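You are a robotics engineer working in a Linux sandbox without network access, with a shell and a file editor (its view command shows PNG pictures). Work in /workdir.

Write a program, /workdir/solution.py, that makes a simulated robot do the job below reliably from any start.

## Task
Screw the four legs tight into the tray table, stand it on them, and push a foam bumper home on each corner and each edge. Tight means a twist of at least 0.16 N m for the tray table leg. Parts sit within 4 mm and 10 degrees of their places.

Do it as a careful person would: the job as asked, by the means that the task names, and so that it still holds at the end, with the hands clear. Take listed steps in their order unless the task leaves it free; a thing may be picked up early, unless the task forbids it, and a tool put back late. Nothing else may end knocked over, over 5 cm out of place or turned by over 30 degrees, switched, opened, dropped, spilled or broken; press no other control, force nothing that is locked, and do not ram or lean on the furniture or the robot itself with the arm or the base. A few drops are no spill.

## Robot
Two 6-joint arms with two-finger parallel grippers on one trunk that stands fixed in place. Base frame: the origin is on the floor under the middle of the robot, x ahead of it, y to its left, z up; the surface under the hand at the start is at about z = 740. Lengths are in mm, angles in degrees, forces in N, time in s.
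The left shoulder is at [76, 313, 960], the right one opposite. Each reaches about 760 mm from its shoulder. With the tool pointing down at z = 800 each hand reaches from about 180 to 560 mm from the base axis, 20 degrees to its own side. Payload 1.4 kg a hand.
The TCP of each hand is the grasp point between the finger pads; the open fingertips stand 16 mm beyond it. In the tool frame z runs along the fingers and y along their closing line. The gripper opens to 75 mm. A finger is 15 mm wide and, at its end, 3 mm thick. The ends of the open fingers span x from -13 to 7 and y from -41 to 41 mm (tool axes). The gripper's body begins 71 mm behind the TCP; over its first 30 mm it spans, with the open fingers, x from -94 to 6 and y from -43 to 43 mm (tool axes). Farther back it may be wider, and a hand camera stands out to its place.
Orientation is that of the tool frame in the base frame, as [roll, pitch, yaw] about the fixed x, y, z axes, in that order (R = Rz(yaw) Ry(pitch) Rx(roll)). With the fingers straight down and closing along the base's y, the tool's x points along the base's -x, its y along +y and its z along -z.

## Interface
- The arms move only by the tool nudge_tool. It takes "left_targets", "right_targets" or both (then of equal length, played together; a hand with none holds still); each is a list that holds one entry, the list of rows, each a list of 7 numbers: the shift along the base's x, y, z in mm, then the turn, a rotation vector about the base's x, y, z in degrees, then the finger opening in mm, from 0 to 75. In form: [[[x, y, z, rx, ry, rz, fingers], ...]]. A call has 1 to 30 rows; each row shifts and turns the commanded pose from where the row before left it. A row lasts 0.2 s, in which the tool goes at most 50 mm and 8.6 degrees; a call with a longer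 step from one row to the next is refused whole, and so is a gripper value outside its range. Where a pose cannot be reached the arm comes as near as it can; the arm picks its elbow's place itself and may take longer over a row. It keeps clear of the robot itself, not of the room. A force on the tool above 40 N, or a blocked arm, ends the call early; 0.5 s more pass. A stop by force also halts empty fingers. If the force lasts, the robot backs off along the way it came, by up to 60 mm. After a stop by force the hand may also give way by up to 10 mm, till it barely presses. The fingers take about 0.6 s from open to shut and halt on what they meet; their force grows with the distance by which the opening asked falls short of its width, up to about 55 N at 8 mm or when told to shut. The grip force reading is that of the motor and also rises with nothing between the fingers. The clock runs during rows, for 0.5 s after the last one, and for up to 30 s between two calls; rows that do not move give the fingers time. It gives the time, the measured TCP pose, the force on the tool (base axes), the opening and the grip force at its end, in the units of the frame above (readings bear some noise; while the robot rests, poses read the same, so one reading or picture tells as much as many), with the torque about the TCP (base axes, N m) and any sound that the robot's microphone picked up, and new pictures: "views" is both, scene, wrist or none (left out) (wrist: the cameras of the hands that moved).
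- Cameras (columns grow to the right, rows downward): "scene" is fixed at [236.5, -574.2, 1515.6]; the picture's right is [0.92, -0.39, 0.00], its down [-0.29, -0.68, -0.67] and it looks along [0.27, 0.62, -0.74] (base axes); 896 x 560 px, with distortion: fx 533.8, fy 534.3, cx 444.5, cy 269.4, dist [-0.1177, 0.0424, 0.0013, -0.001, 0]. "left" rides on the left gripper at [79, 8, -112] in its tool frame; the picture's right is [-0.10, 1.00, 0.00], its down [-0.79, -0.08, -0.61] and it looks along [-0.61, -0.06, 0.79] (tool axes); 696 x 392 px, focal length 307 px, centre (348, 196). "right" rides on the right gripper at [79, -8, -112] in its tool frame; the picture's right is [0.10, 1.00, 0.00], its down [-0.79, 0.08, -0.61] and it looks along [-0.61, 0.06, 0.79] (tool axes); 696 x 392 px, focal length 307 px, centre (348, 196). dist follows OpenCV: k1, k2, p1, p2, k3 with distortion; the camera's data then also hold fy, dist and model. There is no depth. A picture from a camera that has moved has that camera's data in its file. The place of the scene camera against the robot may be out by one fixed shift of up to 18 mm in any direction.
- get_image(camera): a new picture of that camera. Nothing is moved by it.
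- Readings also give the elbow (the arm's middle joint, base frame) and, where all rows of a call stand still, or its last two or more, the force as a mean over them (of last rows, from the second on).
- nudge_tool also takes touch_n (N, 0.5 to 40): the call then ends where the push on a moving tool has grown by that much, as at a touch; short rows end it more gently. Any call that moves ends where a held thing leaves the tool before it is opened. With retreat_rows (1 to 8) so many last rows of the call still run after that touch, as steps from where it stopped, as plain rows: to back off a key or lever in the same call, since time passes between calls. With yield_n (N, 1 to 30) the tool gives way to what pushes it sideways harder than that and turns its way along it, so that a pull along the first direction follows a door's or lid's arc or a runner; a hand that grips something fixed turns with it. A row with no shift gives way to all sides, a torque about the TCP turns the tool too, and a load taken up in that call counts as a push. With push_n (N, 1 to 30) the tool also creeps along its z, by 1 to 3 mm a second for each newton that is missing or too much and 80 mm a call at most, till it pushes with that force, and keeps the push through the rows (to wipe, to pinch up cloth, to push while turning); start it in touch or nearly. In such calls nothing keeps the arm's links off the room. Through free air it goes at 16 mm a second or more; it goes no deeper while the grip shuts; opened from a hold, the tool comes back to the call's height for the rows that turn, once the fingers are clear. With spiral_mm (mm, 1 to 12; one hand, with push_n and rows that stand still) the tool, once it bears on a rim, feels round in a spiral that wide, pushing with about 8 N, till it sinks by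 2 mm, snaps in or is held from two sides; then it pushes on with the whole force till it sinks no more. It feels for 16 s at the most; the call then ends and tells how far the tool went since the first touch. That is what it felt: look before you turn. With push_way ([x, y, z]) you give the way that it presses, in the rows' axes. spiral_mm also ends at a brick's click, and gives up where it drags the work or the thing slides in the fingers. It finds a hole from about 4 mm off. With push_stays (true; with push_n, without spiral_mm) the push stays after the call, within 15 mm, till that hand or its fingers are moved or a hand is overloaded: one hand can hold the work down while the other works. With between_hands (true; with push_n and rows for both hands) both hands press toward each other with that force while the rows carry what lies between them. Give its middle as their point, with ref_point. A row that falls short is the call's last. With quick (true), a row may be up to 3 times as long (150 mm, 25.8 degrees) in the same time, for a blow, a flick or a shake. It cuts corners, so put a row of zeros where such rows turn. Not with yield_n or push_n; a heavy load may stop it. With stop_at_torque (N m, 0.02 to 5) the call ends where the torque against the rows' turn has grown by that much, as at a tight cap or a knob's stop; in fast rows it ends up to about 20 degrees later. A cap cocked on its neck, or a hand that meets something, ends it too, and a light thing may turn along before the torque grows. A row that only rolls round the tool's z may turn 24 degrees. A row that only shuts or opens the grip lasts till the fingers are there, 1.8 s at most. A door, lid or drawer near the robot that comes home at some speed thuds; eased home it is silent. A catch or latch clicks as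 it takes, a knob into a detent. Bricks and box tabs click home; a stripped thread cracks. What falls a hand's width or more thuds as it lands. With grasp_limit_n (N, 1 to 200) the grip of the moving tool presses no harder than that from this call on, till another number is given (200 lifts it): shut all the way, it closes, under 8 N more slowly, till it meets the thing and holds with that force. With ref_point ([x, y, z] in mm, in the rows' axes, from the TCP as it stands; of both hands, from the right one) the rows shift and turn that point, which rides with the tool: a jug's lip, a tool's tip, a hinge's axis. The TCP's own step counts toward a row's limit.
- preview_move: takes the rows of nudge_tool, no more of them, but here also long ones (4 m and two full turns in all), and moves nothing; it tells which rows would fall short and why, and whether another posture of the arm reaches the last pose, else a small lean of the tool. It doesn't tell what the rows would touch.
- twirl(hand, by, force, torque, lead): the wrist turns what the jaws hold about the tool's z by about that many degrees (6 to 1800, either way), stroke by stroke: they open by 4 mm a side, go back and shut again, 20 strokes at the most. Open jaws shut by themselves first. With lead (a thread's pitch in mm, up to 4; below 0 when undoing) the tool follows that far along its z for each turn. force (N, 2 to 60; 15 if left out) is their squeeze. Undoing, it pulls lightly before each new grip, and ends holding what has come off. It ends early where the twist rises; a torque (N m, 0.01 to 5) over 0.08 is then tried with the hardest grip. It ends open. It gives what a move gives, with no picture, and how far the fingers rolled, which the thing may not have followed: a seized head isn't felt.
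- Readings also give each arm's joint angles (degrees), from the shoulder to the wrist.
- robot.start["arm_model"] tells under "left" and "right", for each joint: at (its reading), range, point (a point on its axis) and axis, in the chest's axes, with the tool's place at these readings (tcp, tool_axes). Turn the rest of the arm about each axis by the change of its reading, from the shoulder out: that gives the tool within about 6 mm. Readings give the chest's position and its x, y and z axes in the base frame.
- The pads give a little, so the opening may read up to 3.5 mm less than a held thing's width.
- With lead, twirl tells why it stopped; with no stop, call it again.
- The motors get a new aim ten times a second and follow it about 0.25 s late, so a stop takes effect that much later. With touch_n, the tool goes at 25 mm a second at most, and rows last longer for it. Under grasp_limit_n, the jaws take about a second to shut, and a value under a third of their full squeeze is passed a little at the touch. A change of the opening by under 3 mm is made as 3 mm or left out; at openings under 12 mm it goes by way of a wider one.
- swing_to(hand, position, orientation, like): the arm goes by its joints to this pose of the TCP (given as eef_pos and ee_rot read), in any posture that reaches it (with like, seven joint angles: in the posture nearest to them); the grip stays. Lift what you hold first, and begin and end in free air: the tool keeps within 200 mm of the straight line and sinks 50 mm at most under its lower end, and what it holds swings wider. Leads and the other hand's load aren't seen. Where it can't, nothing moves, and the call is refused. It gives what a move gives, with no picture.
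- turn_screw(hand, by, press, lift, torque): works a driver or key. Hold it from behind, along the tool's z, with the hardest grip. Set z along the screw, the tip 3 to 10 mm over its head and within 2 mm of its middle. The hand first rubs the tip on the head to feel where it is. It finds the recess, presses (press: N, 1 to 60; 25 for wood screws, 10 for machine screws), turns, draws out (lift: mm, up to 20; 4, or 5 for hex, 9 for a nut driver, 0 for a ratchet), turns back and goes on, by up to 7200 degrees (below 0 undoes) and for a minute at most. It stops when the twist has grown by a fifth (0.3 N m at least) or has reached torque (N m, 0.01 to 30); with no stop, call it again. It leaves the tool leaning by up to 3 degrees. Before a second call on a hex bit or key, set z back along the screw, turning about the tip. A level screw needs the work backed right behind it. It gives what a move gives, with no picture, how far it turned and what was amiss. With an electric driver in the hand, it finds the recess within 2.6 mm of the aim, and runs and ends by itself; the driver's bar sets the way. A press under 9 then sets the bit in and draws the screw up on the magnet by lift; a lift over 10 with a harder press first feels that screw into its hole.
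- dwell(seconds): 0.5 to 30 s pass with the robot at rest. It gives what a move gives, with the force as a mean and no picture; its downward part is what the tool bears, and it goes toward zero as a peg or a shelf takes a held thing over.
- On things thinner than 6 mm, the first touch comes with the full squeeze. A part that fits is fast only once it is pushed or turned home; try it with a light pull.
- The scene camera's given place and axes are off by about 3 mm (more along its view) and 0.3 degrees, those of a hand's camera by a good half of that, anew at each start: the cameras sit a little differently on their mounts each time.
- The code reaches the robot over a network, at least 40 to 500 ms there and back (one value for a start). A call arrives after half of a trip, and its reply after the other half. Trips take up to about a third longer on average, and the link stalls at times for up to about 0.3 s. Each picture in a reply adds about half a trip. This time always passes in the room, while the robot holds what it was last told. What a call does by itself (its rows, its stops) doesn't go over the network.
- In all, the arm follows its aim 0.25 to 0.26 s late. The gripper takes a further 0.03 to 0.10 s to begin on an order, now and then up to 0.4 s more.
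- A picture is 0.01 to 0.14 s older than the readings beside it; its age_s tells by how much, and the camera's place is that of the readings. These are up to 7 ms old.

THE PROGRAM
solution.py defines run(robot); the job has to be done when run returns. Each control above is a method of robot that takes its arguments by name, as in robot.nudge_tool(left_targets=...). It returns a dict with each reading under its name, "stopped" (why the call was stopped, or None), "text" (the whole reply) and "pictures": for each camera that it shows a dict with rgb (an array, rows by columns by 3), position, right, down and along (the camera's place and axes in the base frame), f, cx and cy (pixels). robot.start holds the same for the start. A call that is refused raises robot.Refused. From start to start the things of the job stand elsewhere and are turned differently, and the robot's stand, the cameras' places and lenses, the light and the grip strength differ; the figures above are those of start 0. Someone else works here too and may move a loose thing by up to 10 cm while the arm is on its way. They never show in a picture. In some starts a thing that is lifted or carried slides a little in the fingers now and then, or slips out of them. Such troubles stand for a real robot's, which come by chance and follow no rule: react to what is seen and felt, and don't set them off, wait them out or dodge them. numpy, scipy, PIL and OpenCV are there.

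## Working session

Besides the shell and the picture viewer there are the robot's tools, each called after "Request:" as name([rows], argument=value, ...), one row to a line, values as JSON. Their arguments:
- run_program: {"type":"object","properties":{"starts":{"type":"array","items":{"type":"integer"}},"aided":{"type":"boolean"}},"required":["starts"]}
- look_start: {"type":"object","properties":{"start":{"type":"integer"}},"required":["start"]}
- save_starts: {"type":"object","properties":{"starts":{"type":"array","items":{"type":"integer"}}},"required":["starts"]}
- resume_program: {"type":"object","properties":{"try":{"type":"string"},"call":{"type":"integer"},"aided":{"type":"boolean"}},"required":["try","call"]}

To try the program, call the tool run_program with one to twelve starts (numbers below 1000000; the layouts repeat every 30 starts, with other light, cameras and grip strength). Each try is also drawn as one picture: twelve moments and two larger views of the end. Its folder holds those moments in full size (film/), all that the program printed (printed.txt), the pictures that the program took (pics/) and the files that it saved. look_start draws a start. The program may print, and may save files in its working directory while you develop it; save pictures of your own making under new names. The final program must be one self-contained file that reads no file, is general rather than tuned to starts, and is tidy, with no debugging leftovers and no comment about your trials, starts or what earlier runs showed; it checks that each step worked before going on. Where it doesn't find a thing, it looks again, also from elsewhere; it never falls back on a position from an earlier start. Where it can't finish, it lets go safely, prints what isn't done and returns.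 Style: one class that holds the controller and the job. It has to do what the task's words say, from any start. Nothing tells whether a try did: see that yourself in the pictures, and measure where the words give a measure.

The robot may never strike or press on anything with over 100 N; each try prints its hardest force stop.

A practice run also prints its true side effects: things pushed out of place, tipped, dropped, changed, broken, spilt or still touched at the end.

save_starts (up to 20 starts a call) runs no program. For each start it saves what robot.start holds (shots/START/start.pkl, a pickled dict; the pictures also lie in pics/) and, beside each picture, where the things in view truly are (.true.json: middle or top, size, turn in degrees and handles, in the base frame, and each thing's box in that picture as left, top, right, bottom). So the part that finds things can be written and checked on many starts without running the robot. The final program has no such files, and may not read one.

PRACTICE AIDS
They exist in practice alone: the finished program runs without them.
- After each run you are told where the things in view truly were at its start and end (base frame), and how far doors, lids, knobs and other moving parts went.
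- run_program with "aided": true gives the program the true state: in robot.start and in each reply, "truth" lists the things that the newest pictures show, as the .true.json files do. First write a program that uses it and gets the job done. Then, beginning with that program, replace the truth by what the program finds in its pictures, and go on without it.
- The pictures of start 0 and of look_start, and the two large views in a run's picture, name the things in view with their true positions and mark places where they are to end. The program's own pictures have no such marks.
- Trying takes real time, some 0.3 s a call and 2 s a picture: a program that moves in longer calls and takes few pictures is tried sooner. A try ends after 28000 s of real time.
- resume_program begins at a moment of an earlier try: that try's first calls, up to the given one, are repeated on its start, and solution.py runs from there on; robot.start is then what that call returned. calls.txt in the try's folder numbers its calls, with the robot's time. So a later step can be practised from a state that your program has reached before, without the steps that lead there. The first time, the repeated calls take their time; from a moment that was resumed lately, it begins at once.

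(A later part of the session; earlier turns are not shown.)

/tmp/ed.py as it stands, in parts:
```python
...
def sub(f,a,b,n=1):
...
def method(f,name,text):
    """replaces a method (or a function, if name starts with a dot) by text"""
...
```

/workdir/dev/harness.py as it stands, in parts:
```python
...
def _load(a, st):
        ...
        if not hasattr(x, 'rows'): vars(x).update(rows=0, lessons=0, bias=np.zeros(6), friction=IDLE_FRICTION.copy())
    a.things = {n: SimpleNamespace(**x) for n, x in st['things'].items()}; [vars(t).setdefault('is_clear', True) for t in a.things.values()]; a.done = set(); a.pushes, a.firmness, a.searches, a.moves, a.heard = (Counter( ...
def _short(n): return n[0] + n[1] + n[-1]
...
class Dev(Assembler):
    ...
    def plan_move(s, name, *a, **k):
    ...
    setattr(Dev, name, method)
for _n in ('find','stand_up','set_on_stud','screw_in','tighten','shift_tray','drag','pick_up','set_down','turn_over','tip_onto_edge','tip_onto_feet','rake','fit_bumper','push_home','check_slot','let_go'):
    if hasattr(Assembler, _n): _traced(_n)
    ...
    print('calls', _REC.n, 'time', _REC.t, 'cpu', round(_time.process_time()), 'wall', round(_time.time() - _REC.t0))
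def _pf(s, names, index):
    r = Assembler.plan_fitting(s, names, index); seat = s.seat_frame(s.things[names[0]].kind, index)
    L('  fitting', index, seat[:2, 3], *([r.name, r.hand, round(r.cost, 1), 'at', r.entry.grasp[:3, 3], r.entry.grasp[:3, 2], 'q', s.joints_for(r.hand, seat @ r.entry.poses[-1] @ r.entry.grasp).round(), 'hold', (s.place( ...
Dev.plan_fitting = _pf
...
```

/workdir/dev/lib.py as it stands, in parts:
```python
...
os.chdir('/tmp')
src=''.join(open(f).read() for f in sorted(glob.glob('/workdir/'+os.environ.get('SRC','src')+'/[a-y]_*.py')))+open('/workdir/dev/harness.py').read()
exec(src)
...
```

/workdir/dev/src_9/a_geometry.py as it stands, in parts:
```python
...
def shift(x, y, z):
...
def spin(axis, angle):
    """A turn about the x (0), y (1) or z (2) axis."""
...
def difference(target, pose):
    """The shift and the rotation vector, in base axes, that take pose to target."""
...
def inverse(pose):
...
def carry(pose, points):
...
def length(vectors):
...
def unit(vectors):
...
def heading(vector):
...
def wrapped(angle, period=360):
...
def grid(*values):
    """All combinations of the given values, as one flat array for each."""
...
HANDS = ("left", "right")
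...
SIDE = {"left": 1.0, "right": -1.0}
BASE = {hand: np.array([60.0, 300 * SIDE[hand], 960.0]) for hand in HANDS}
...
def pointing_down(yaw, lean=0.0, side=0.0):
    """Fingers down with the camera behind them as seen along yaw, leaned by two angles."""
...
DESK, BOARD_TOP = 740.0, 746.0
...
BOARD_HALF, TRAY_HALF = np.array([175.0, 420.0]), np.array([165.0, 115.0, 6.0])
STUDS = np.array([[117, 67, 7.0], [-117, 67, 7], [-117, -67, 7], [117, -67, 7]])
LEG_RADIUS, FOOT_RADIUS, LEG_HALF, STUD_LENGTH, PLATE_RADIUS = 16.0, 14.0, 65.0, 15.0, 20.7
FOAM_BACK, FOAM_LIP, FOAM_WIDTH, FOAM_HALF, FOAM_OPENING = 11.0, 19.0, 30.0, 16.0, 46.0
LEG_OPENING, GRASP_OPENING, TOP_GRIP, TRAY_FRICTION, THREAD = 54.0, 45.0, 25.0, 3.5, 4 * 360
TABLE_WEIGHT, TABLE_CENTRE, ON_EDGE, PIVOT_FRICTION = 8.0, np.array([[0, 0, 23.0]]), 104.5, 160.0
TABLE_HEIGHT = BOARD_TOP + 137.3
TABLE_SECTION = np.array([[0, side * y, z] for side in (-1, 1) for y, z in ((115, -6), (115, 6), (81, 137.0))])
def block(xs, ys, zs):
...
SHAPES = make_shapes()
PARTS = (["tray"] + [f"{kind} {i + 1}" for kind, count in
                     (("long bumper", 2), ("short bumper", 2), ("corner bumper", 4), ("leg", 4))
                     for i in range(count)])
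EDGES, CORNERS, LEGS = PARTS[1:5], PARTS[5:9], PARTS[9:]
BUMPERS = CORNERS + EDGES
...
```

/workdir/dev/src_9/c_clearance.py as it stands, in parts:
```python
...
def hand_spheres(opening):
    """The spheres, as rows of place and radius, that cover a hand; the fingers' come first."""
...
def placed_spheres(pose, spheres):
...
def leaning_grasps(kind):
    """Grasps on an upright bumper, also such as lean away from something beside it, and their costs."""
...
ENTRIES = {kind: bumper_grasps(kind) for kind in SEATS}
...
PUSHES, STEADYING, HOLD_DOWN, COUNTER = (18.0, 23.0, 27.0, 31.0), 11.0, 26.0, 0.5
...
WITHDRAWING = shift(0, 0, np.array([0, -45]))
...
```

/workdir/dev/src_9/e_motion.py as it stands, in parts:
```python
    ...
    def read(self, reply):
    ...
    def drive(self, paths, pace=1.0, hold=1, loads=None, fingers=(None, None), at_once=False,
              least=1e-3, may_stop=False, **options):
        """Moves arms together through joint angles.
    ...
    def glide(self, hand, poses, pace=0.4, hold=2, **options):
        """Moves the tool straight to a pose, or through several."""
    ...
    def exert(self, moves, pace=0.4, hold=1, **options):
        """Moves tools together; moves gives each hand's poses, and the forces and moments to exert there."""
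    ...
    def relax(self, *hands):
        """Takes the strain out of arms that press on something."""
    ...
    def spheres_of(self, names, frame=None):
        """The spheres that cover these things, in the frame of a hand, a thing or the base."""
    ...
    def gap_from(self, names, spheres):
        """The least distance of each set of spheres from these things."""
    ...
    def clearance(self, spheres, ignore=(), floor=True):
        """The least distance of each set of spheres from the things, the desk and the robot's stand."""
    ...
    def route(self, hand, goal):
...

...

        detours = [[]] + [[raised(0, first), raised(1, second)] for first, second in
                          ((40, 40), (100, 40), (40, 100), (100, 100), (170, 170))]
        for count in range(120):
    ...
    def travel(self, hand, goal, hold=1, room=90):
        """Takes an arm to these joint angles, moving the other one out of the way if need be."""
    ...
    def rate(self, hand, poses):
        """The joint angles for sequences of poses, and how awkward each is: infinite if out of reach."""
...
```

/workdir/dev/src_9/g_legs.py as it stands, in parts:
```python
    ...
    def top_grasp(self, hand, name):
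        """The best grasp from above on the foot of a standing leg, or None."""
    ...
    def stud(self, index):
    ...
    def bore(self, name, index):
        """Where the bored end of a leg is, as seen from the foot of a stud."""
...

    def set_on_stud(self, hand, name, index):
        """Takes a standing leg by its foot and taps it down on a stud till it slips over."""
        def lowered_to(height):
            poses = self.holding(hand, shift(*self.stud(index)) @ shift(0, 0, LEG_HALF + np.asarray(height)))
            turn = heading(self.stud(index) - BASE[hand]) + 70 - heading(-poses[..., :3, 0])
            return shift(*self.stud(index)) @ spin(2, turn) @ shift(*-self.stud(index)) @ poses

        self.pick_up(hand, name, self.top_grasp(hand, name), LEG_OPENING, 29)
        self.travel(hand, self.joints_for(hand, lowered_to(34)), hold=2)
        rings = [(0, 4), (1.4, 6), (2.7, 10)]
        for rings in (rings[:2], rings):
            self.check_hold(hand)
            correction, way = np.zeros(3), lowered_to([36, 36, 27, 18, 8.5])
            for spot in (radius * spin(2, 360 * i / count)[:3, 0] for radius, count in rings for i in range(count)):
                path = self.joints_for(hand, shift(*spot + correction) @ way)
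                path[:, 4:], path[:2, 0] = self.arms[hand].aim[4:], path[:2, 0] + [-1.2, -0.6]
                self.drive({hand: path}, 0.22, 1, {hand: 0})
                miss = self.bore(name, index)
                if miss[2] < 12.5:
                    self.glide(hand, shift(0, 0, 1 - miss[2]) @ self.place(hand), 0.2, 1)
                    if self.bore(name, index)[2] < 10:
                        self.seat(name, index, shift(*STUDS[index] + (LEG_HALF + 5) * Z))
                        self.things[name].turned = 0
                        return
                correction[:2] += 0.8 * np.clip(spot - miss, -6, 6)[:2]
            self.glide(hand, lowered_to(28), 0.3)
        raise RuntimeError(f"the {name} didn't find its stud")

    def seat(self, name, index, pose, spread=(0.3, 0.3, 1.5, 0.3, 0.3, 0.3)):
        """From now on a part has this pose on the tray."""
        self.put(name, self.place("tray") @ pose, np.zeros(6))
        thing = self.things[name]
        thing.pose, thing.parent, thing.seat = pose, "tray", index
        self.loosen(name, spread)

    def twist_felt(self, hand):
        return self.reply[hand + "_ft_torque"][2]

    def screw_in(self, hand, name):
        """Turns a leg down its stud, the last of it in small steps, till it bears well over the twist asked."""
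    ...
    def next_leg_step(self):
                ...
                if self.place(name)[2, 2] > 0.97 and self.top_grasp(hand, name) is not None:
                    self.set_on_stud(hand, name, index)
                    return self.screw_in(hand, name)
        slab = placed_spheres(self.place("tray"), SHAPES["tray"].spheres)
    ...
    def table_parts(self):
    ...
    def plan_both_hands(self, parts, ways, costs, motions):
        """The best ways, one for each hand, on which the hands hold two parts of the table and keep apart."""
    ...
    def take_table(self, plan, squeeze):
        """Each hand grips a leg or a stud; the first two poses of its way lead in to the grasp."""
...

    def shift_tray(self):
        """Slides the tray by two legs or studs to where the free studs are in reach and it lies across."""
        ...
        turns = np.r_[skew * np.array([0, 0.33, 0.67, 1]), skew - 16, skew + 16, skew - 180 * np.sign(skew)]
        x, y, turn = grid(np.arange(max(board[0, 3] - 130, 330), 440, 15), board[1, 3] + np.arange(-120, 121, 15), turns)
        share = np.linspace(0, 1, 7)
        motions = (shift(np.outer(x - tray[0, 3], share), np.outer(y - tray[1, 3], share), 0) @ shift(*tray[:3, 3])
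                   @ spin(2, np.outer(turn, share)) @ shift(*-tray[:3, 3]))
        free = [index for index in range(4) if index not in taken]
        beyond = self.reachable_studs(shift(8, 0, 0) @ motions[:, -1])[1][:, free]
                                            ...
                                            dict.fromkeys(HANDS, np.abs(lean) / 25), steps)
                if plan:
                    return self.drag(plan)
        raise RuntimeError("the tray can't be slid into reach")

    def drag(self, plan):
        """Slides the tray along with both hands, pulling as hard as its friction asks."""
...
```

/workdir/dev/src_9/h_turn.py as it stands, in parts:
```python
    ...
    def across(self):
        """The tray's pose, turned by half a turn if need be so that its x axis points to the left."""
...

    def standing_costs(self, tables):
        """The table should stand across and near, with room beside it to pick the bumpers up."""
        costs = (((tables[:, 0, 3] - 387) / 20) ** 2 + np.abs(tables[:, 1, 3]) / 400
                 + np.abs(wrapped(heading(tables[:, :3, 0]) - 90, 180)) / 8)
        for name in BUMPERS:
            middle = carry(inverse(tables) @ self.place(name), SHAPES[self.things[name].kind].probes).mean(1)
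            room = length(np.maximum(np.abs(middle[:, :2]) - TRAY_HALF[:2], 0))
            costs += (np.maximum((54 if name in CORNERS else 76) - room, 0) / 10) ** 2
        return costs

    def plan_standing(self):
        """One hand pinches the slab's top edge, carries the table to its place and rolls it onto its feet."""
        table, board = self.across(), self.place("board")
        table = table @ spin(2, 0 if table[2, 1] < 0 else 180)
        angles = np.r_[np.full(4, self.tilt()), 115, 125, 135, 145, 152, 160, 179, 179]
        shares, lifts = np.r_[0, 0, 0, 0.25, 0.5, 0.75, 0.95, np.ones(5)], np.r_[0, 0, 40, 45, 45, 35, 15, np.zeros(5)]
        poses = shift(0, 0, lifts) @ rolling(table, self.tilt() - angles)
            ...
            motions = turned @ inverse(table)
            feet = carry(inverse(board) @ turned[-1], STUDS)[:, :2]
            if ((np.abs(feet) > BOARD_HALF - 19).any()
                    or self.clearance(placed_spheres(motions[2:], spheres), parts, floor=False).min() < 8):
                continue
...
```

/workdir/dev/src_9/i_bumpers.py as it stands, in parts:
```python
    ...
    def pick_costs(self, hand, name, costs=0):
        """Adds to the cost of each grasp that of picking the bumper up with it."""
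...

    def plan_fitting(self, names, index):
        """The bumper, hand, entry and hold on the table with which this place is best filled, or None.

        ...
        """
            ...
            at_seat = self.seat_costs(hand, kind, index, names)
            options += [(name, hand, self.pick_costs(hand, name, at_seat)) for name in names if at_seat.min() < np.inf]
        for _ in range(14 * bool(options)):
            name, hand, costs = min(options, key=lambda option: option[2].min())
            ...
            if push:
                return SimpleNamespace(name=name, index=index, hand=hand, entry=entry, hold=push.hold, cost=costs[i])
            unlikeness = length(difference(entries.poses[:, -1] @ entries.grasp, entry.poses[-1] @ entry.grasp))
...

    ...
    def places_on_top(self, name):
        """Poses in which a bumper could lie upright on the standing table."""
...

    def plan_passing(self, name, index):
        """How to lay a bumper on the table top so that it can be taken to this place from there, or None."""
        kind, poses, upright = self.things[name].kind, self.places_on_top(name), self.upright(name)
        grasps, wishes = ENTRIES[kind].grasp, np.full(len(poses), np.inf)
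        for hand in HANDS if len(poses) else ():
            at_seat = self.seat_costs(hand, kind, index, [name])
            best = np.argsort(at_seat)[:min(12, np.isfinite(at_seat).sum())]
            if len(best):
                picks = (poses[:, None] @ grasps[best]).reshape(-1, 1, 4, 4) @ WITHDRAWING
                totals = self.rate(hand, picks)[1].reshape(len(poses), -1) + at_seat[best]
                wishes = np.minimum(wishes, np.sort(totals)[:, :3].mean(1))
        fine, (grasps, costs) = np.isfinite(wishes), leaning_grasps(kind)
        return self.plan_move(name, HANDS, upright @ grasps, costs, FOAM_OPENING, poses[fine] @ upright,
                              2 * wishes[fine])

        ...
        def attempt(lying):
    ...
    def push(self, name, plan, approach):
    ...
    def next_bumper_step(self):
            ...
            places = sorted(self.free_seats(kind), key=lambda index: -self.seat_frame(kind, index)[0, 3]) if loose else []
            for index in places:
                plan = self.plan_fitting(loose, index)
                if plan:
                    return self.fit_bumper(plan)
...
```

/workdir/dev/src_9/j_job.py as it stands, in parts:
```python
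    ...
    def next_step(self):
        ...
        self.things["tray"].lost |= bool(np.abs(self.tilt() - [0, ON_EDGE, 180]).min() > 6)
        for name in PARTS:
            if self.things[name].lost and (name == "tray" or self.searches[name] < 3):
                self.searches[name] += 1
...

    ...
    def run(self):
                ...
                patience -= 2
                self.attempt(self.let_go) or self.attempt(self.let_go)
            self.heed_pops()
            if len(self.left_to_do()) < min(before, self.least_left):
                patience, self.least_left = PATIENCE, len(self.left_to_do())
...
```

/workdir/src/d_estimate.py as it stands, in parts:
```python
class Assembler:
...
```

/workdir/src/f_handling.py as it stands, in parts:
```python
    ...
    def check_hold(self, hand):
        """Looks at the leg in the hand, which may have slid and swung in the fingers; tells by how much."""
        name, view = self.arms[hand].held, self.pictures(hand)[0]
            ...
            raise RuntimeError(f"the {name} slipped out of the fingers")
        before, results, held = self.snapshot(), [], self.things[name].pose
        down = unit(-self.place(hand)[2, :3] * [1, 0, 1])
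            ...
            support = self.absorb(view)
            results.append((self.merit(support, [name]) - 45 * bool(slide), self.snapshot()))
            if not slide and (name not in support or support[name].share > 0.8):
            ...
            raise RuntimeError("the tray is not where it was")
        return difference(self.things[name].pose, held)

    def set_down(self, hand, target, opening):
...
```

```bash
cd /workdir; export OMP_NUM_THREADS=1; python3 - <<'E'
exec(open('/workdir/dev/ed.py').read())
sub('src/f_handling.py','- 45 * bool(slide)','- 100 * bool(slide)')
method('src/g_legs.py','set_on_stud','''    def set_on_stud(self, hand, name, index):
        """Takes a standing leg by its foot and taps it down on a stud till it slips over; tells whether it did.

        A leg that has slid in the fingers is put back, to be taken anew.
        """
        def lowered_to(height):
            poses = self.holding(hand, shift(*self.stud(index)) @ shift(0, 0, LEG_HALF + np.asarray(height)))
            turn = heading(self.stud(index) - BASE[hand]) - SIDE[hand] * STUD_ROLL - heading(-poses[..., :3, 0])
            return shift(*self.stud(index)) @ spin(2, turn) @ shift(*-self.stud(index)) @ poses

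        self.pick_up(hand, name, self.top_grasp(hand, name), LEG_OPENING, 29)
        held = self.things[name].pose
        self.travel(hand, self.joints_for(hand, lowered_to(34)), hold=2)
        rings = [(0, 4), (1.4, 6), (2.7, 10)]
        for rings in (rings[:2], rings[:2], rings):
            self.check_hold(hand)
            slid = difference(self.things[name].pose, held)
            if abs(slid[2]) > 12 or length(slid[3:5]) > 6:
                break
            correction, way = np.zeros(3), lowered_to([36, 36, 27, 18, 8.5])
            for spot in (radius * spin(2, 360 * i / count)[:3, 0] for radius, count in rings for i in range(count)):
                path = self.joints_for(hand, shift(*spot + correction) @ way)
                path[:, 4:], path[:2, 0] = self.arms[hand].aim[4:], path[:2, 0] + [-1.2, -0.6]
                self.drive({hand: path}, 0.22, 1, {hand: 0})
                miss = self.bore(name, index)
                if miss[2] > 21 or length(miss[:2]) > 11:
                    break
                if miss[2] < 12.5:
                    self.glide(hand, shift(0, 0, 1 - miss[2]) @ self.place(hand), 0.2, 1)
                    miss = self.bore(name, index)
                    if miss[2] < 10 and length(miss[:2]) < 6:
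                        self.seat(name, index, shift(*STUDS[index] + (LEG_HALF + 5) * Z))
                        self.things[name].turned = 0
                        return True
                correction[:2] += 0.8 * np.clip(spot - miss, -6, 6)[:2]
            self.glide(hand, lowered_to(34), 0.3)
        self.set_down(hand, self.things[name].origin, LEG_OPENING)
        return False
''')
sub('src/g_legs.py','''                    self.set_on_stud(hand, name, index)
                    return self.screw_in(hand, name)''','''                    return self.set_on_stud(hand, name, index) and self.screw_in(hand, name)''')
sub('src/f_handling.py','''        before, results, held = self.snapshot(), [], self.things[name].pose''','''        before, results, held = self.snapshot(), [], self.things[name].pose''')
sub('src/f_handling.py','''        return difference(self.things[name].pose, held)
''','')
sub('src/f_handling.py','slid and swung in the fingers; tells by how much."""','slid and swung in the fingers."""')
sub('src/a_geometry.py','TABLE_HEIGHT = BOARD_TOP + 137.3','TABLE_HEIGHT, STUD_ROLL = BOARD_TOP + 137.3, 90.0')
sub('src/e_motion.py','((40, 40), (100, 40), (40, 100), (100, 100), (170, 170))]','((18, 18), (40, 40), (100, 40), (40, 100), (100, 100), (170, 170))]')
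E
grep -n "^SIDE" src/*.py; python3 - <<'E'
import glob,re,numpy as np
n=0
for f in sorted(glob.glob('/workdir/runs/06[346]*/log.txt')):
    for l in open(f):
        m=re.search(r'bore \[([^]]*)\]',l)
        if m:
            v=np.array(m.group(1).split(),float)
            if v[2]>19.5 or np.hypot(*v[:2])>8: print(f[14:25],l[:6],v,end='; ')
E
grep -n "BOARD\|def straight\|def subdivided" src/c_clearance.py | head; sed -n '/^FINGER_SPHERES/,/^def hand_spheres/p' src/c_clearance.py
```

```text
src/a_geometry.py:105:SIDE = {"left": 1.0, "right": -1.0}
063_start2/ [97 29 [ 2.1 -8.3 31.4]; 063_start2/ [98 30 [10.7  0.6 31.5]; 063_start2/ [99 30 [ 5.1 -2.2 31.5]; 063_start2/ [100 3 [ 0.9 -0.7 31.1]; 063_start2/ [101 3 [ 3.   4.2 31.5]; 063_start2/ [102 3 [-0.1 -0.8 31.2]; 063_start2/ [103 3 [ 0.9  3.2 31.1]; 063_start2/ [104 3 [-2.1 -1.9 31.1]; 063_start2/ [105 3 [-0.2  1.3 31.3]; 063_start2/ [106 3 [ 0.2 -1.8 31.1]; 063_start2/ [109 3 [-2.4  2.1 30.3]; 063_start2/ [110 3 [ 2.3  7.2 30.2]; 063_start2/ [111 3 [-1.   0.7 30. ]; 063_start2/ [112 3 [ 0.6  0.7 29.8]; 063_start2/ [113 3 [ 0.9 -1.1 29.8]; 063_start2/ [114 3 [ 0.9  1.7 29.9]; 063_start2/ [115 3 [-1.5 -1.2 30. ]; 063_start2/ [116 3 [ 0.2  2.1 29.9]; 063_start2/ [117 3 [-1.8 -0.5 29.8]; 063_start2/ [118 3 [ 1.6 -1.1 29.8]; 063_start2/ [119 3 [ 1.7 -0.8 29.5]; 063_start2/ [120 3 [ 2.2  1.5 29.8]; 063_start2/ [121 3 [-2.9 -1.6 29.7]; 063_start2/ [122 3 [ 2.8  7.3 30.1]; 063_start2/ [123 3 [-3.7 -0.9 29.6]; 063_start2/ [124 3 [-1.1  1.8 29.7]; 063_start2/ [125 3 [-3.2 -1.7 29.7]; 063_start2/ [126 3 [-0.8 -1.4 29.5]; 063_start2/ [127 3 [-0.6 -3.5 29.2]; 063_start2/ [128 3 [ 4.8 -2.6 29.3]; 063_start21 [97 30 [-6.  13.2 25. ]; 063_start21 [98 31 [-2.5  8.2 25.1]; 063_start21 [99 31 [ 0.3  1.7 24.8]; 063_start21 [100 3 [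 0.2 -0.5 24.8]; 063_start21 [101 3 [ 2.9 -0.9 24.8]; 063_start21 [102 3 [ 2.7  0.8 24.7]; 063_start21 [103 3 [ 0.4  0.  24.7]; 063_start21 [104 3 [-1.7 -0.1 24.4]; 063_start21 [105 3 [-0.2 -1.8 24.6]; 063_start21 [106 3 [ 0.5 -1.5 24.5]; 063_start23 [204 6 [ 2.9  0.1 29.8]; 063_start23 [205 6 [ 6.7  0.4 30. ]; 063_start23 [206 6 [ 2.4 -4.8 20.7]; 063_start23 [207 6 [-1.   1.9 29.6]; 063_start23 [208 6 [ 1.4  0.3 29.6]; 063_start23 [209 6 [ 1.2  2.4 29.1]; 063_start23 [210 6 [-1.6  0.4 29.2]; 063_start23 [211 6 [ 0.   1.1 29. ]; 063_start23 [212 6 [-1.9 -0.3 28.8]; 063_start23 [213 6 [ 0.2 -2.7 28.8]; 063_start23 [216 6 [ 4.6  0.2 29.1]; 063_start23 [217 6 [ 3.7  0.2 28.8]; 063_start23 [218 6 [-2.1  2.5 28.9]; 063_start23 [219 7 [-0.5 -1.4 28.7]; 063_start23 [220 7 [ 2.7  0.7 28.6]; 063_start23 [221 7 [ 0.3  1.4 28.6]; 063_start23 [222 7 [-1.6  0.7 28.5]; 063_start23 [223 7 [-0.5 -0.5 28.3]; 063_start23 [224 7 [-1.4  0.6 28.3]; 063_start23 [225 7 [ 0.5 -1.5 28.1]; 063_start23 [226 7 [ 2.6 -1.3 28.2]; 063_start23 [227 7 [ 3.2  2.4 28.2]; 063_start23 [228 7 [ 0.6  3.3 28.1]; 063_start23 [229 7 [-0.8  1.6 27.8]; 063_start23 [230 7 [-2.3  1.5 27.8]; 063_start23 [231 7 [-2.6  0.9 27.9]; 063_start23 [232 7 [-3.4 -0.9 27.7]; 063_start23 [233 7 [-1.5 -3.9 27.2]; 063_start23 [234 7 [ 1.9 -1.8 27.5]; 063_start23 [235 7 [ 2.  -1.4 27.2]; 064_start42 [182 5 [10.6 15.2  4.8]; 064_start42 [183 5 [10.6 15.1  3.7]; 064_start49 [224 7 [ 2.2  7.4 22.6]; 064_start49 [225 7 [-0.7  6.7 22.2]; 064_start49 [226 7 [-0.8  5.1 24. ]; 064_start49 [227 7 [-3.1  3.6 21.9]; 064_start49 [228 7 [  3.4 -18.1  25.9]; 064_start49 [229 7 [  2.2 -17.9  21.6]; 064_start49 [230 7 [  1.7 -18.1  22.7]; 064_start49 [231 7 [  1.6 -17.7  21.9]; 064_start49 [232 7 [  2.2 -11.5  24.8]; 064_start49 [233 7 [-4.4  0.6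 21.9]; 064_start49 [236 7 [ 0.7 -3.2 23.7]; 064_start49 [237 7 [ 0.5 -0.8 22.5]; 064_start49 [238 7 [-0.8 -1.7 21. ]; 064_start49 [239 7 [-0.8 -0.3 21. ]; 064_start49 [240 7 [-0.1  1.2 23. ]; 064_start49 [241 7 [ 1.2  2.1 21.2]; 064_start49 [242 7 [ 0.5  0.1 22.4]; 064_start49 [243 7 [-1.1  0.3 22.3]; 064_start49 [244 7 [-1.2 -0.1 21.7]; 064_start49 [245 7 [-1.5 -0.4 21.2]; 064_start49 [246 7 [ 4.1 -1.6 24.1]; 064_start49 [247 7 [ 3.9  1.8 23. ]; 064_start49 [248 7 [ 1.1  3.8 22.7]; 064_start49 [249 7 [-1.7  1.8 23.3]; 064_start49 [250 7 [-3.7  0.2 21.6]; 064_start49 [251 7 [-2.   0.5 22.3]; 064_start49 [252 7 [-3.5 -2.3 20. ]; 064_start49 [253 7 [ 0.7 -2.  20.8]; 064_start49 [254 7 [ 1.  -2.3 22.1]; 064_start49 [255 7 [ 0.7 -2.  22.1]; 066_start49 [56 18 [ -2.7 -28.8  25.8]; 066_start49 [57 18 [  4.4 -16.9  20.1]; 066_start49 [60 19 [-1.8 -9.1  7. ]; 066_start52 [231 6 [ 7.3  3.6 16.8]; 62:def subdivided(path, step):
69:def straight(start, end, count):
FINGER_SPHERES = np.array([
    [-2, 14, 1.6], [6, 14, 1.6], [-8, 5, 2], [6, 5, 2], [-13, -3, 2.3], [5.5, -3, 2.3],
    [-19, -12, 2.8], [-7, -12, 2.8], [5, -12, 2.8], [-29, -28, 6], [-13, -28, 6], [2, -28, 6],
    [-42, -50, 11], [-22, -50, 11], [-3, -50, 11], [-64, -64, 11], [-84, -68, 11]])
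BODY_SPHERES = np.array([[x, y, -86, 17] for x in (-79, -44, -9) for y in (-28, 0, 28)]
                        + [[-44, 0, -122, 34], [15, 0, -125, 16], [48, 0, -125, 16], [88, 0, -125, 30]])
LINK_SPHERES = {1: np.array([[0, 0, z, 48] for z in (135, 200, 264)]),
                2: np.array([[-60, 0, z, 40] for z in (20, 75, 130, 185, 240)]),
                3: np.array([[0, 0, 37, 38], [-35, 0, 70, 34], [0, 0, 74, 38], [-70, 0, 88, 38]])}
SHOULDER_SPHERES = np.array([[0, 0, 0, 62], [0, 0, 70, 44], [0, 0, 135, 44], [0, 0, 200, 44]])
ARM_GAP, SPARSE = 38.0, np.r_[0, 7, 12, 15, 17, 24, 29, 32, 34, 36, 40, 42:59]


def hand_spheres(opening):
```

```bash
cd /workdir; export OMP_NUM_THREADS=1; python3 - <<'E'
exec(open('/workdir/dev/ed.py').read())
sub('src/g_legs.py','''            if abs(slid[2]) > 12 or''','''            if abs(slid[2]) > 18 or''')
sub('src/g_legs.py','''                if miss[2] > 21 or length(miss[:2]) > 11:
                    break
''','''                if miss[2] > 21 or length(miss[:2]) > 11:
                    self.things[name].pose = shift(0, 0, max(miss[2] - STUD_LENGTH - 1, 0)) @ self.things[name].pose
                    self.loosen(name, (1, 0.1, 2, 0.1, 2, 0.1), self.place(hand))
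                    break
''')
sub('src/g_legs.py','''        A leg that has slid in the fingers is put back, to be taken anew.''','''        A leg that comes down too early has slid in the fingers; if far, it is put back to be taken anew.''')
sub('src/g_legs.py','''    def shift_tray(self):''','''    def slides(self, x, y, turn):
        """The motions by which the table slides to these places while it turns by these angles."""
        middle, share = self.place("tray")[:3, 3], np.linspace(0, 1, 7)
        return (shift(np.outer(x - middle[0], share), np.outer(y - middle[1], share), 0) @ shift(*middle)
                @ spin(2, np.outer(turn, share)) @ shift(*-middle))

    def shift_tray(self):''')
sub('src/g_legs.py','''        x, y, turn = grid(np.arange(max(board[0, 3] - 130, 330), 440, 15), board[1, 3] + np.arange(-120, 121, 15), turns)
        share = np.linspace(0, 1, 7)
        motions = (shift(np.outer(x - tray[0, 3], share), np.outer(y - tray[1, 3], share), 0) @ shift(*tray[:3, 3])
                   @ spin(2, np.outer(turn, share)) @ shift(*-tray[:3, 3]))
''','''        x, y, turn = grid(np.arange(max(board[0, 3] - 130, 330), 440, 15),
                          board[1, 3] + np.arange(-120, 121, 15), turns)
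        motions = self.slides(x, y, turn)
''')
sub('src/g_legs.py','''                if plan:
                    return self.drag(plan)''','''                if plan:
                    self.take_table(plan, 10)
                    return self.drag(motions[goal], LEG_OPENING + 10)''')
method('src/g_legs.py','drag','''    def drag(self, motions, opening, clamping=0):
        """Slides the table along with both hands, pulling as hard as its friction asks, and lets it go."""
        tray, starts = self.place("tray"), np.array([self.place(hand)[:3, 3] for hand in HANDS])
        loaded = [name for name in PARTS if self.things[name].parent is None
                  and self.ground(self.place(name)[None, :3, 3])[0] > BOARD_TOP]
        corners = carry(motions @ tray, block((-120, 120), (-85, 85), [0]))
        rubbing = unit(np.diff(corners, axis=0)) * TRAY_FRICTION / 4
        grips = carry(motions[1:], starts)
        span, middle = grips[:, 0] - grips[:, 1], grips.mean(1, keepdims=True)
        couple = np.cross(np.cross(corners[1:] - middle, rubbing).sum(1) * Z, span) / length(span)[:, None] ** 2
        opposed = couple - clamping * unit(span)
        self.exert({hand: (motions[1:] @ self.place(hand), rubbing.sum(1) / 2 + SIDE[hand] * opposed)
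                    for hand in HANDS}, 0.3, 2)
        self.relax(*HANDS)
        ends = np.array([self.place(hand)[:3, 3] for hand in HANDS])
        turn = spin(2, heading(ends[0] - ends[1]) - heading(starts[0] - starts[1]))
        motion = shift(*ends.mean(0)[:2], 0) @ turn @ shift(*-starts.mean(0)[:2], 0)
        for name in dict.fromkeys(["tray"] + loaded):
            self.things[name].pose = motion @ self.place(name)
            self.loosen(name, (5, 5, 0, 0, 0, 2.5))
        for hand in HANDS:
            self.release(hand, opening)
        self.confirm("tray")
''')
method('src/h_turn.py','standing_costs','''    def standing_costs(self, tables):
        """The table should stand across, its corners in reach, with room beside it to pick the bumpers up."""
        corners = carry(tables, block((-1, 1), (-1, 1), [0]) * TRAY_HALF)
        reach = np.min([length((corners - BASE[hand])[..., :2]) for hand in HANDS], 0).max(1)
        costs = (((tables[:, 0, 3] - 387) / 20) ** 2 + (np.maximum(reach - 495, 0) / 15) ** 2
                 + np.abs(tables[:, 1, 3]) / 400 + np.abs(wrapped(heading(tables[:, :3, 0]) - 90, 180)) / 8)
        for name in (name for name in BUMPERS if DESK < self.place(name)[2, 3] < TABLE_HEIGHT - 50):
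            middle = carry(inverse(tables) @ self.place(name), SHAPES[self.things[name].kind].probes).mean(1)
            room = length(np.maximum(np.abs(middle[:, :2]) - TRAY_HALF[:2], 0))
            costs += (np.maximum((54 if name in CORNERS else 76) - room, 0) / 10) ** 2
        return costs

    def has_footing(self, tables):
        """Whether all four feet would stand on the board."""
        return (np.abs(carry(inverse(self.place("board")) @ tables, STUDS)[..., :2]) < BOARD_HALF - 19).all((-1, -2))
''')
sub('src/h_turn.py','''            feet = carry(inverse(board) @ turned[-1], STUDS)[:, :2]
            if ((np.abs(feet) > BOARD_HALF - 19).any()
''','''            if (not self.has_footing(turned[-1])
''')
open('src/h_turn.py','a').write('''
    def plan_sliding(self):
        """How both hands can clamp the standing table by its ends and slide it to a far better place, or None."""
        table, parts, count = self.across(), self.table_parts(), 1500
        x, y, share = grid(self.place("board")[0, 3] + np.arange(-87, 60, 8), table[1, 3] + np.arange(-90, 91, 10),
                           (0.5, 1))
        motions = self.slides(x, y, share * wrapped(90 - heading(table[:3, 0]), 180))
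        gains = self.standing_costs(table[None]) - self.standing_costs(motions[:, -1] @ table)
        legs = placed_spheres(motions[:, 1:], self.spheres_of(LEGS)[::3])
        gains *= self.has_footing(motions[:, -1] @ table) & (self.clearance(legs, parts, floor=False).min(1) > 3)
        starts, costs = {}, {}
        for hand in HANDS:
            outward = SIDE[hand] * table[:3, 0]
            spot = table[:3, 3] + (TRAY_HALF[0] + 35) * outward - 4 * Z
            lean, side, roll = self.random.uniform((-15, -20, -110), (40, 20, 110), (count, 3)).T
            poses = shift(*spot) @ pointing_down(heading(spot - BASE[hand]), lean, side) @ spin(2, roll)
            for _ in range(3):
                gaps = self.gap_from(parts, placed_spheres(poses, hand_spheres(0)))
                poses = shift(*np.outer(outward, 10 - gaps)) @ poses
            starts[hand], costs[hand] = poses, 10 * np.abs(poses[:, :3, 2] @ outward) + np.abs(lean) / 25
        for goal in np.argsort(-gains)[:40:5]:
            if gains[goal] < 2.5 * (1 + self.moves["tray"]):
                break
            steps = np.concatenate([motions[goal, :1], motions[goal], motions[goal, -1:]])
            ways = {hand: steps @ starts[hand][:, None] for hand in HANDS}
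            for way in ways.values():
                way[:, [0, -1]] = way[:, [0, -1]] @ WITHDRAWING[1]
            plan = self.plan_both_hands(["tray", "tray"], ways, costs, steps)
            if plan:
                return plan
        return None

    def slide_table(self, plan):
        self.moves["tray"] += 1
        for hand, way in plan.ways.items():
            self.arms[hand].opening = 0.0
            self.travel(hand, self.joints_for(hand, way[0]))
            self.glide(hand, way[1])
            self.arms[hand].held = "tray"
        inward = {hand: -SIDE[hand] * self.across()[:3, 0] for hand in HANDS}
        self.exert({hand: (shift(*10 * inward[hand]) @ self.place(hand)[None], CLAMPING * inward[hand])
                    for hand in HANDS}, 0.3, least=6)
        self.drag(plan.motions[1:-1], 0, CLAMPING)
''')
sub('src/i_bumpers.py','''    def plan_fitting(self, names, index):''','''    def plan_fitting(self, names, index, as_they_lie=True):''')
sub('src/i_bumpers.py','''            options += [(name, hand, self.pick_costs(hand, name, at_seat)) for name in names if at_seat.min() < np.inf]
''','''            options += [(name, hand, self.pick_costs(hand, name, at_seat) if as_they_lie else at_seat)
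                        for name in names if at_seat.min() < np.inf]
''')
sub('src/i_bumpers.py','''                return SimpleNamespace(name=name, index=index, hand=hand, entry=entry, hold=push.hold, cost=costs[i])''',
'''                return SimpleNamespace(name=name, index=index, hand=hand, entry=entry, hold=push.hold, costs=costs)''')
method('src/i_bumpers.py','plan_passing','''    def plan_passing(self, name, index):
        """How to lay a bumper on the table top so that it can be taken to this place from there, or None."""
        kind, poses, upright = self.things[name].kind, self.places_on_top(name), self.upright(name)
        fitting = len(poses) and self.plan_fitting([name], index, as_they_lie=False)
        if not fitting:
            return None
        best = np.argsort(fitting.costs)[:min(12, np.isfinite(fitting.costs).sum())]
        picks = (poses[:, None] @ ENTRIES[kind].grasp[best]).reshape(-1, 1, 4, 4) @ WITHDRAWING
        totals = self.rate(fitting.hand, picks)[1].reshape(len(poses), -1) + fitting.costs[best]
        wishes = np.sort(totals)[:, :3].mean(1) + np.minimum(totals[:, 0] - totals.min(), 2)
        fine, (grasps, costs) = np.isfinite(wishes), leaning_grasps(kind)
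        return self.plan_move(name, HANDS, upright @ grasps, costs, FOAM_OPENING, poses[fine] @ upright,
                              2 * wishes[fine])
''')
sub('src/i_bumpers.py','np.minimum(totals[:, 0] - totals.min(), 2)','np.minimum(totals[:, 0] - fitting.costs.min(), 2)')
sub('src/i_bumpers.py','''            for index in places:
                for name in loose:
''','''            plan = places and self.plan_sliding()
            if plan:
                return self.slide_table(plan)
            for index in places:
                for name in loose:
''')
sub('src/j_job.py','''                self.attempt(self.let_go) or self.attempt(self.let_go)
''','''                self.attempt(self.let_go) or self.attempt(self.let_go)
                self.is_shaken = True
''')
sub('src/j_job.py','''        for name in PARTS:
            if self.things[name].lost and''','''        if self.is_shaken and self.is_known("tray"):
            self.is_shaken = False
            self.confirm("tray")
        for name in PARTS:
            if self.things[name].lost and''')
sub('dev/harness.py',"round(r.cost, 1), 'at', r.entry.grasp","round(r.costs.min(), 1), 'at', r.entry.grasp")
sub('dev/harness.py',"def _pf(s, names, index):\n    r = Assembler.plan_fitting(s, names, index)","def _pf(s, names, index, **k):\n    r = Assembler.plan_fitting(s, names, index, **k)")
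sub('dev/harness.py',"'check_slot','let_go')","'check_slot','let_go','slide_table')")
sub('dev/harness.py',"a.worked, a.doubted, a.least_left = None, [], np.inf;","a.worked, a.doubted, a.least_left, a.is_shaken = None, [], np.inf, False;")
E
grep -n "least_left\|^PUSHES\|STEADYING =\|PATIENCE =" src/*.py; cat dev/m_all.py; cat dev/simx.py 2>/dev/null | head -40
```

```text
src/c_clearance.py:190:PUSHES, STEADYING, HOLD_DOWN, COUNTER = (18.0, 23.0, 27.0, 31.0), 11.0, 26.0, 0.5
src/c_clearance.py:191:PATIENCE = 22
src/d_estimate.py:8:        self.worked, self.doubted, self.least_left = None, [], np.inf
src/j_job.py:90:            if len(self.left_to_do()) < min(before, self.least_left):
src/j_job.py:91:                patience, self.least_left = PATIENCE, len(self.left_to_do())
def main(a):
    if RESUME: a.survey = lambda: None
    a.run()
def _tw(s,hand): return 0.4*(s.things[s.arms[hand].held].turned>1440)
Sim.twist_felt=_tw
def _wr(s,hand,name,guesses):
    t=s.things[name];up=s.upright(name)
    if len(guesses)!=3: s.seat(name,t.seat,SEATS[t.kind][t.seat]@up)
    s.look(hand);return True
Sim.watch_rim=_wr
def _ex(s,moves,*a,**k):
    if k.get('may_stop') and k.get('at_once'): s.heard['snap']+=1
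    return Dev.exert(s,moves,*a,**k)
Sim.exert=_ex
def _rk(s,name):
    r=Dev.rake(s,name)
    p=s.things[name].pose
    if r: p[2,3]=s.ground(p[None,:3,3]+0*Z)[0]+15; L('  raked to',p[:3,3].round())
    return r
Sim.rake=_rk
```

```bash
cd /workdir; export OMP_NUM_THREADS=1 OPENBLAS_NUM_THREADS=1; python3 - <<'E'
exec(open('/workdir/dev/ed.py').read())
sub('src/c_clearance.py','PUSHES, STEADYING, HOLD_DOWN, COUNTER = (18.0, 23.0, 27.0, 31.0), 11.0, 26.0, 0.5','PUSHES, STEADYING, HOLD_DOWN, COUNTER, CLAMPING = (18.0, 23.0, 27.0, 31.0), 11.0, 26.0, 0.5, 9.0')
sub('src/d_estimate.py','self.worked, self.doubted, self.least_left = None, [], np.inf','self.worked, self.doubted, self.least_left, self.is_shaken = None, [], np.inf, False')
sub('src/g_legs.py','loaded = [name for name in PARTS if','loaded = [name for name in LEGS + BUMPERS if')
sub('src/g_legs.py','for name in dict.fromkeys(["tray"] + loaded):','for name in ["tray"] + loaded:')
E
grep -n "MARK" runs/066_start55/log.txt | sed -n '/\[33[0-9]/p' | head -3; grep -E "MARK (fit_b|find)" runs/066_start43/log.txt runs/066_start52/log.txt | tail -22 | cut -c10-70 | tr '\n' ';'; python3 dev/tp.py 066_start43 066_start52
(python3 dev/sim.py m_all 066_start55:333 -v > /tmp/s55.txt 2>&1 &) ; cat > dev/m_slide.py <<'E'
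def main(a):
    a.survey = lambda: None
    for arm in a.arms.values(): arm.held=None
    t=a.place('tray'); a.things['tray'].pose=shift(326,-187,0)@spin(2,wrapped(-113-heading(t[:3,0]),180))@shift(*-t[:2,3],0)@t
    p=a.plan_sliding(); print(p and p.cost)
    if p: a.slide_table(p); print(a.place('tray')[:3,3],heading(a.place('tray')[:3,0]))
    a.run()
E
python3 dev/sim.py m_slide 066_start46:589 -v 2>&1 | grep -vE "grip|off |miss|entered|pushed|settle" | cut -c1-130 | tail -32; sleep 20; grep -E "MISH|slide|plan |fitting|==|Error|File|assembled|Not done" /tmp/s55.txt | cut -c1-110
```

```text
339:[333 1050] MARK pick_up left corner bumper 1 10
342:[339 1069] MARK set_down left
start43/log.txt:[508 1500] MARK find tray;start43/log.txt:[512 1510] MARK find long bumper 2;start43/log.txt:[521 1528] MARK find short bumper 1;start43/log.txt:[525 1537] MARK find short bumper 2;start43/log.txt:[556 1620] MARK fit_bumper ;start43/log.txt:[581 1690] MARK fit_bumper ;start43/log.txt:[677 1964] MARK fit_bumper ;start52/log.txt:[149 440] MARK find leg 2;start52/log.txt:[329 932] MARK find tray;start52/log.txt:[337 958] MARK find long bumper 1;start52/log.txt:[341 967] MARK find long bumper 2;start52/log.txt:[349 983] MARK find corner bumper 3;start52/log.txt:[377 1062] MARK fit_bumper ;start52/log.txt:[402 1122] MARK fit_bumper ;start52/log.txt:[439 1217] MARK fit_bumper ;start52/log.txt:[483 1325] MARK fit_bumper ;start52/log.txt:[526 1439] MARK fit_bumper ;start52/log.txt:[582 1588] MARK fit_bumper ;start52/log.txt:[625 1714] MARK fit_bumper ;start52/log.txt:[687 1916] MARK find tray;start52/log.txt:[692 1932] MARK fit_bumper ;start52/log.txt:[754 2104] MARK fit_bumper ;== 066_start43
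  1 B [410 -40   0] 
  283 T [380 -34   0] tip_onto_feet 
  455 T [338  -9 -16] push_home long 1
  455 B [399 -39   0] push_home long 1
== 066_start52
  1 B [360  10   0] 
  373 T [376  35   2] tip_onto_feet 
  622 T [425 100  37] push_home long 2
  720 T [431 100  38] push_home short 1
  727 T [424  99  38] push_home short 1
1.3022964266618926
MARK slide_table 
Traceback (most recent call last):
  File "/workdir/dev/sim.py", line 43, in <module>
    try: main(a)
         ~~~~^^^
  File "<string>", line 6, in main
  File "<string>", line 3117, in method
  File "<string>", line 3111, in mark
AttributeError: Can't get local object 'main.<locals>.<lambda>'

== 066_start46:589 calls 0 pics 0 t 0 cpu 1
```

```bash
cd /workdir; export OMP_NUM_THREADS=1 OPENBLAS_NUM_THREADS=1; sed -i '/lambda/d' dev/m_slide.py; python3 dev/sim.py m_slide 066_start46:589 -v 2>&1 | grep -vE "grip|off |miss|entered|pushed|settle" | cut -c1-130 | tail -22;  grep -E "MISH|slide|plan |fitting|==|Error|File|assembled|Not done" /tmp/s55.txt | cut -c1-110; for x in "066_start43 447 456" "066_start52 614 623" "066_start46 525 530"; do set -- $x; awk -v a=$2 -v b=$3 '{n=substr($1,2)+0; if (n>=a && n<=b) print}' runs/$1/log.txt | grep -E "pushing|rim|pushed|SOUND|STOP" | sed 's/array//g; s/  */ /g; s/ lag.*//' | cut -c1-200; python3 dev/fl.py $1 $(($3-4)) $3 top | grep "l[0-9].* r[0-9]\|r[1-9][0-9]* \[.*F[0-9][0-9]"; done
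```

```text
MARK drag 0
[383.5 -96.4 884.1] -89.9208067020369
  fitting 0 [ 383.7 -261.4] short bumper 2 right 2.5 at [33.   4.   5.6] [-0.  0. -1.] q [-1. 23. 96. 54.  1. 18.] hold [375. -47.
MARK fit_bumper 
MARK pick_up right short bumper 2 12
MARK entry
MARK push_home short bumper 2
  pushing short bumper 2 0 right 1.7 at [-22.  -20.1  -6.4] [ 0.   0.3 -1. ] slant 0.0 q [-14.  10. 121.  46. -13.  75.] hold [375
  fitting 1 [383.2  68.6] None
  fitting 1 [383.2  68.6] short bumper 1 left 1.9 at [33.8  4.   6.3] [-0.1  0.  -1. ] q [-34.  21.  98.  50.   1. -16.] hold [ 40
  plan short bumper 1 right 6.9 slant 0 at [-33.    4.    5.6] to [355.6 -55.1 906.2] [ 0. -0.  1.]
MARK pick_up right short bumper 1 10
MARK set_down right
  fitting 1 [383.2  68.6] short bumper 1 left 2.6 at [33.8  4.   6.3] [-0.1  0.  -1. ] q [-34.  21.  98.  50.   1. -16.] hold [ 38
MARK fit_bumper 
MARK pick_up left short bumper 1 12
MARK entry
MARK push_home short bumper 1
  pushing short bumper 1 1 left 1.8 at [-22.2 -22.7  -5.6] [ 0.   0.6 -0.8] slant 0.0 q [-23.  19. 107.  32.  38.  62.] hold [ 383
MARK let_go 
The table is assembled.
== 066_start46:589 calls 78 pics 20 t 180 cpu 8
  fitting 2 [526.   -1.5] None
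  fitting 1 [296.4 -15.3] None
MARK slide_table 
  fitting 2 [482.   11.9] None
  fitting 1 [252.   12.1] None
  fitting 2 [482.   11.9] corner bumper 1 right 2.2 at [ 4.  39.8  6.8] [ 0.  -0.4 -0.9] q [38. 40. 70. 50. 13
  plan corner bumper 1 left 8.0 slant 30 at [39.7  4.   4.7] to [328.6  92.5 905. ] [ 0. -0.  1.]
  fitting 2 [482.   11.9] corner bumper 1 right 3.1 at [ 4.  39.8  6.8] [ 0.  -0.4 -0.9] q [38. 40. 70. 50. 13
  fitting 1 [252.   12.1] None
  fitting 1 [252.   12.1] corner bumper 2 right 2.1 at [ 4.  36.2  6.3] [ 0.   0.1 -1. ] q [ 65.  29.  86.  56
  plan corner bumper 2 left 19.0 slant 22 at [ 5.2 40.  10.9] to [317.7  51.2 904.9] [ 0. -0.  1.]
  fitting 1 [252.   12.1] corner bumper 2 right 3.0 at [34.2  4.   6.8] [ 0.4  0.  -0.9] q [ 55.  17. 105.  43
  fitting 1 [482.1 176.9] None
  fitting 0 [252.1 177.1] long bumper 1 left 3.3 at [-7.8  4.   6.8] [ 0.4  0.  -0.9] q [-31. -21. 141.  42.  
  fitting 1 [482.1 176.9] None
  fitting 1 [482.1 176.9] long bumper 2 left 2.7 at [-3.2  4.   6.7] [-0.3  0.  -1. ] q [-15.  44.  63.  65.  
  plan long bumper 2 right 9.5 slant 38 at [0.1 4.  6.4] to [325.2 152.1 905.1] [ 0. -0.  1.]
  fitting 1 [482.1 176.9] long bumper 2 left 3.5 at [-3.2  4.   6.7] [-0.3  0.  -1. ] q [-15.  44.  63.  65.  
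  fitting 1 [367.2 342. ] None
  fitting 0 [367.  12.] short bumper 2 right 2.6 at [-34.8   4.    6.7] [ 0.3  0.  -1. ] q [46. 26. 91. 48.  6
  fitting 1 [367.2 342. ] None
  fitting 1 [367.2 342. ] short bumper 1 left 1.7 at [-33.    4.    5.6] [ 0.  0. -1.] q [13. 28. 90. 61.  0. 
  plan short bumper 1 right 6.9 slant 15 at [-34.8   4.    6.7] to [340.2 107.6 905. ] [ 0. -0.  1.]
  fitting 1 [367.2 342. ] short bumper 1 left 2.5 at [-33.    4.    5.6] [ 0.  0. -1.] q [13. 28. 90. 61.  0. 
The table is assembled.
== 066_start55:333 calls 225 pics 59 t 542 cpu 31
[452 1312] rim [(1, 795), (1, 796), (1, 756)] [-5.2 0.2 0.6 -2.3 -0.7 0.7] ('true', ([-0., 0., 0.]), 0, 90, [379.0, -34.0], -90.0)
[455 1322] SOUND heard: snap
[455 1322] pushed [ -3. 0.1 -0.2 -23. 0.7 -3.6] right p [518.6 -44.2 884. ] q [ 23.8 43.9 67.9 39.9 -15.4 24.1]
455 nu l29 [420,23,910] w0 F8 r29 [517,-32,894] w0 F1  (trp,338,-9,876,-106,180)
[614 1681] rim [(1, 1844), (1, 1842), (0, 1753)] [ 0.9 -3.5 0.5 0.7 -0.2 -0.8] ('true', ([-0.8, -0.1, 0. ]), 0, 90, [378.0, 36.0], -87.0)
[614 1681] pushing long bumper 2 1 right 1.6 at [ 0. -22.7 -5.6] [ 0. 0.6 -0.8] slant 0.0 q [ 72. 16. 111. 35. 35. 66.] hold [330. 94. 903.]
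[620 1699] rim [(1, 2228), (1, 2192), (1, 2221)] [ 1.5 -3.5 0.6 0.9 -0. -0.1] ('true', ([-0.8, -0.1, 0. ]), 0, 90, [378.0, 36.0], -87.0)
[622 1708] SOUND heard: snap
[622 1708] pushed [ 3. 0.1 -0. 23. 0.7 -2.3] right p [245.2 17.4 871.9] q [ 71.6 17.4 110.5 35.2 35.7 66.2]
622 nu l29 [299,118,902] w0 F8 r29 [241,40,882] w0 F1  (trp,425,100,876,-53,180)
[525 1520] pushing long bumper 1 1 right 2.4 at [-60.2 -20.4 -5.7] [ 0.1 -0.1 -1. ] slant 0.0 q [15. 39. 73. 50. -4. 19.] hold [370. -51. 905.]
[527 1526] rim [(1, 1173), (1, 1176), (1, 907), (1, 1198), (0, 1011)] [-12.9 -25.2 0.5 -0.5 0.9 -15.1] ('true', ([ -2.3, -28.3, -1. ]), -15, 91, [372.0, -95.0], -94.0)
[529 1536] pushed [ -2.2 -0.9 -0. -18. 1.2 -1.9] right p [ 504.6 -165.5 883.3] q [14.5 38.4 72.4 50.9 -3.7 18.5]
529 nu l29 [351,-63,918] w0 F11 r29 [508,-159,896] w0 F1  (trp,360,-89,876,-100,180)
```

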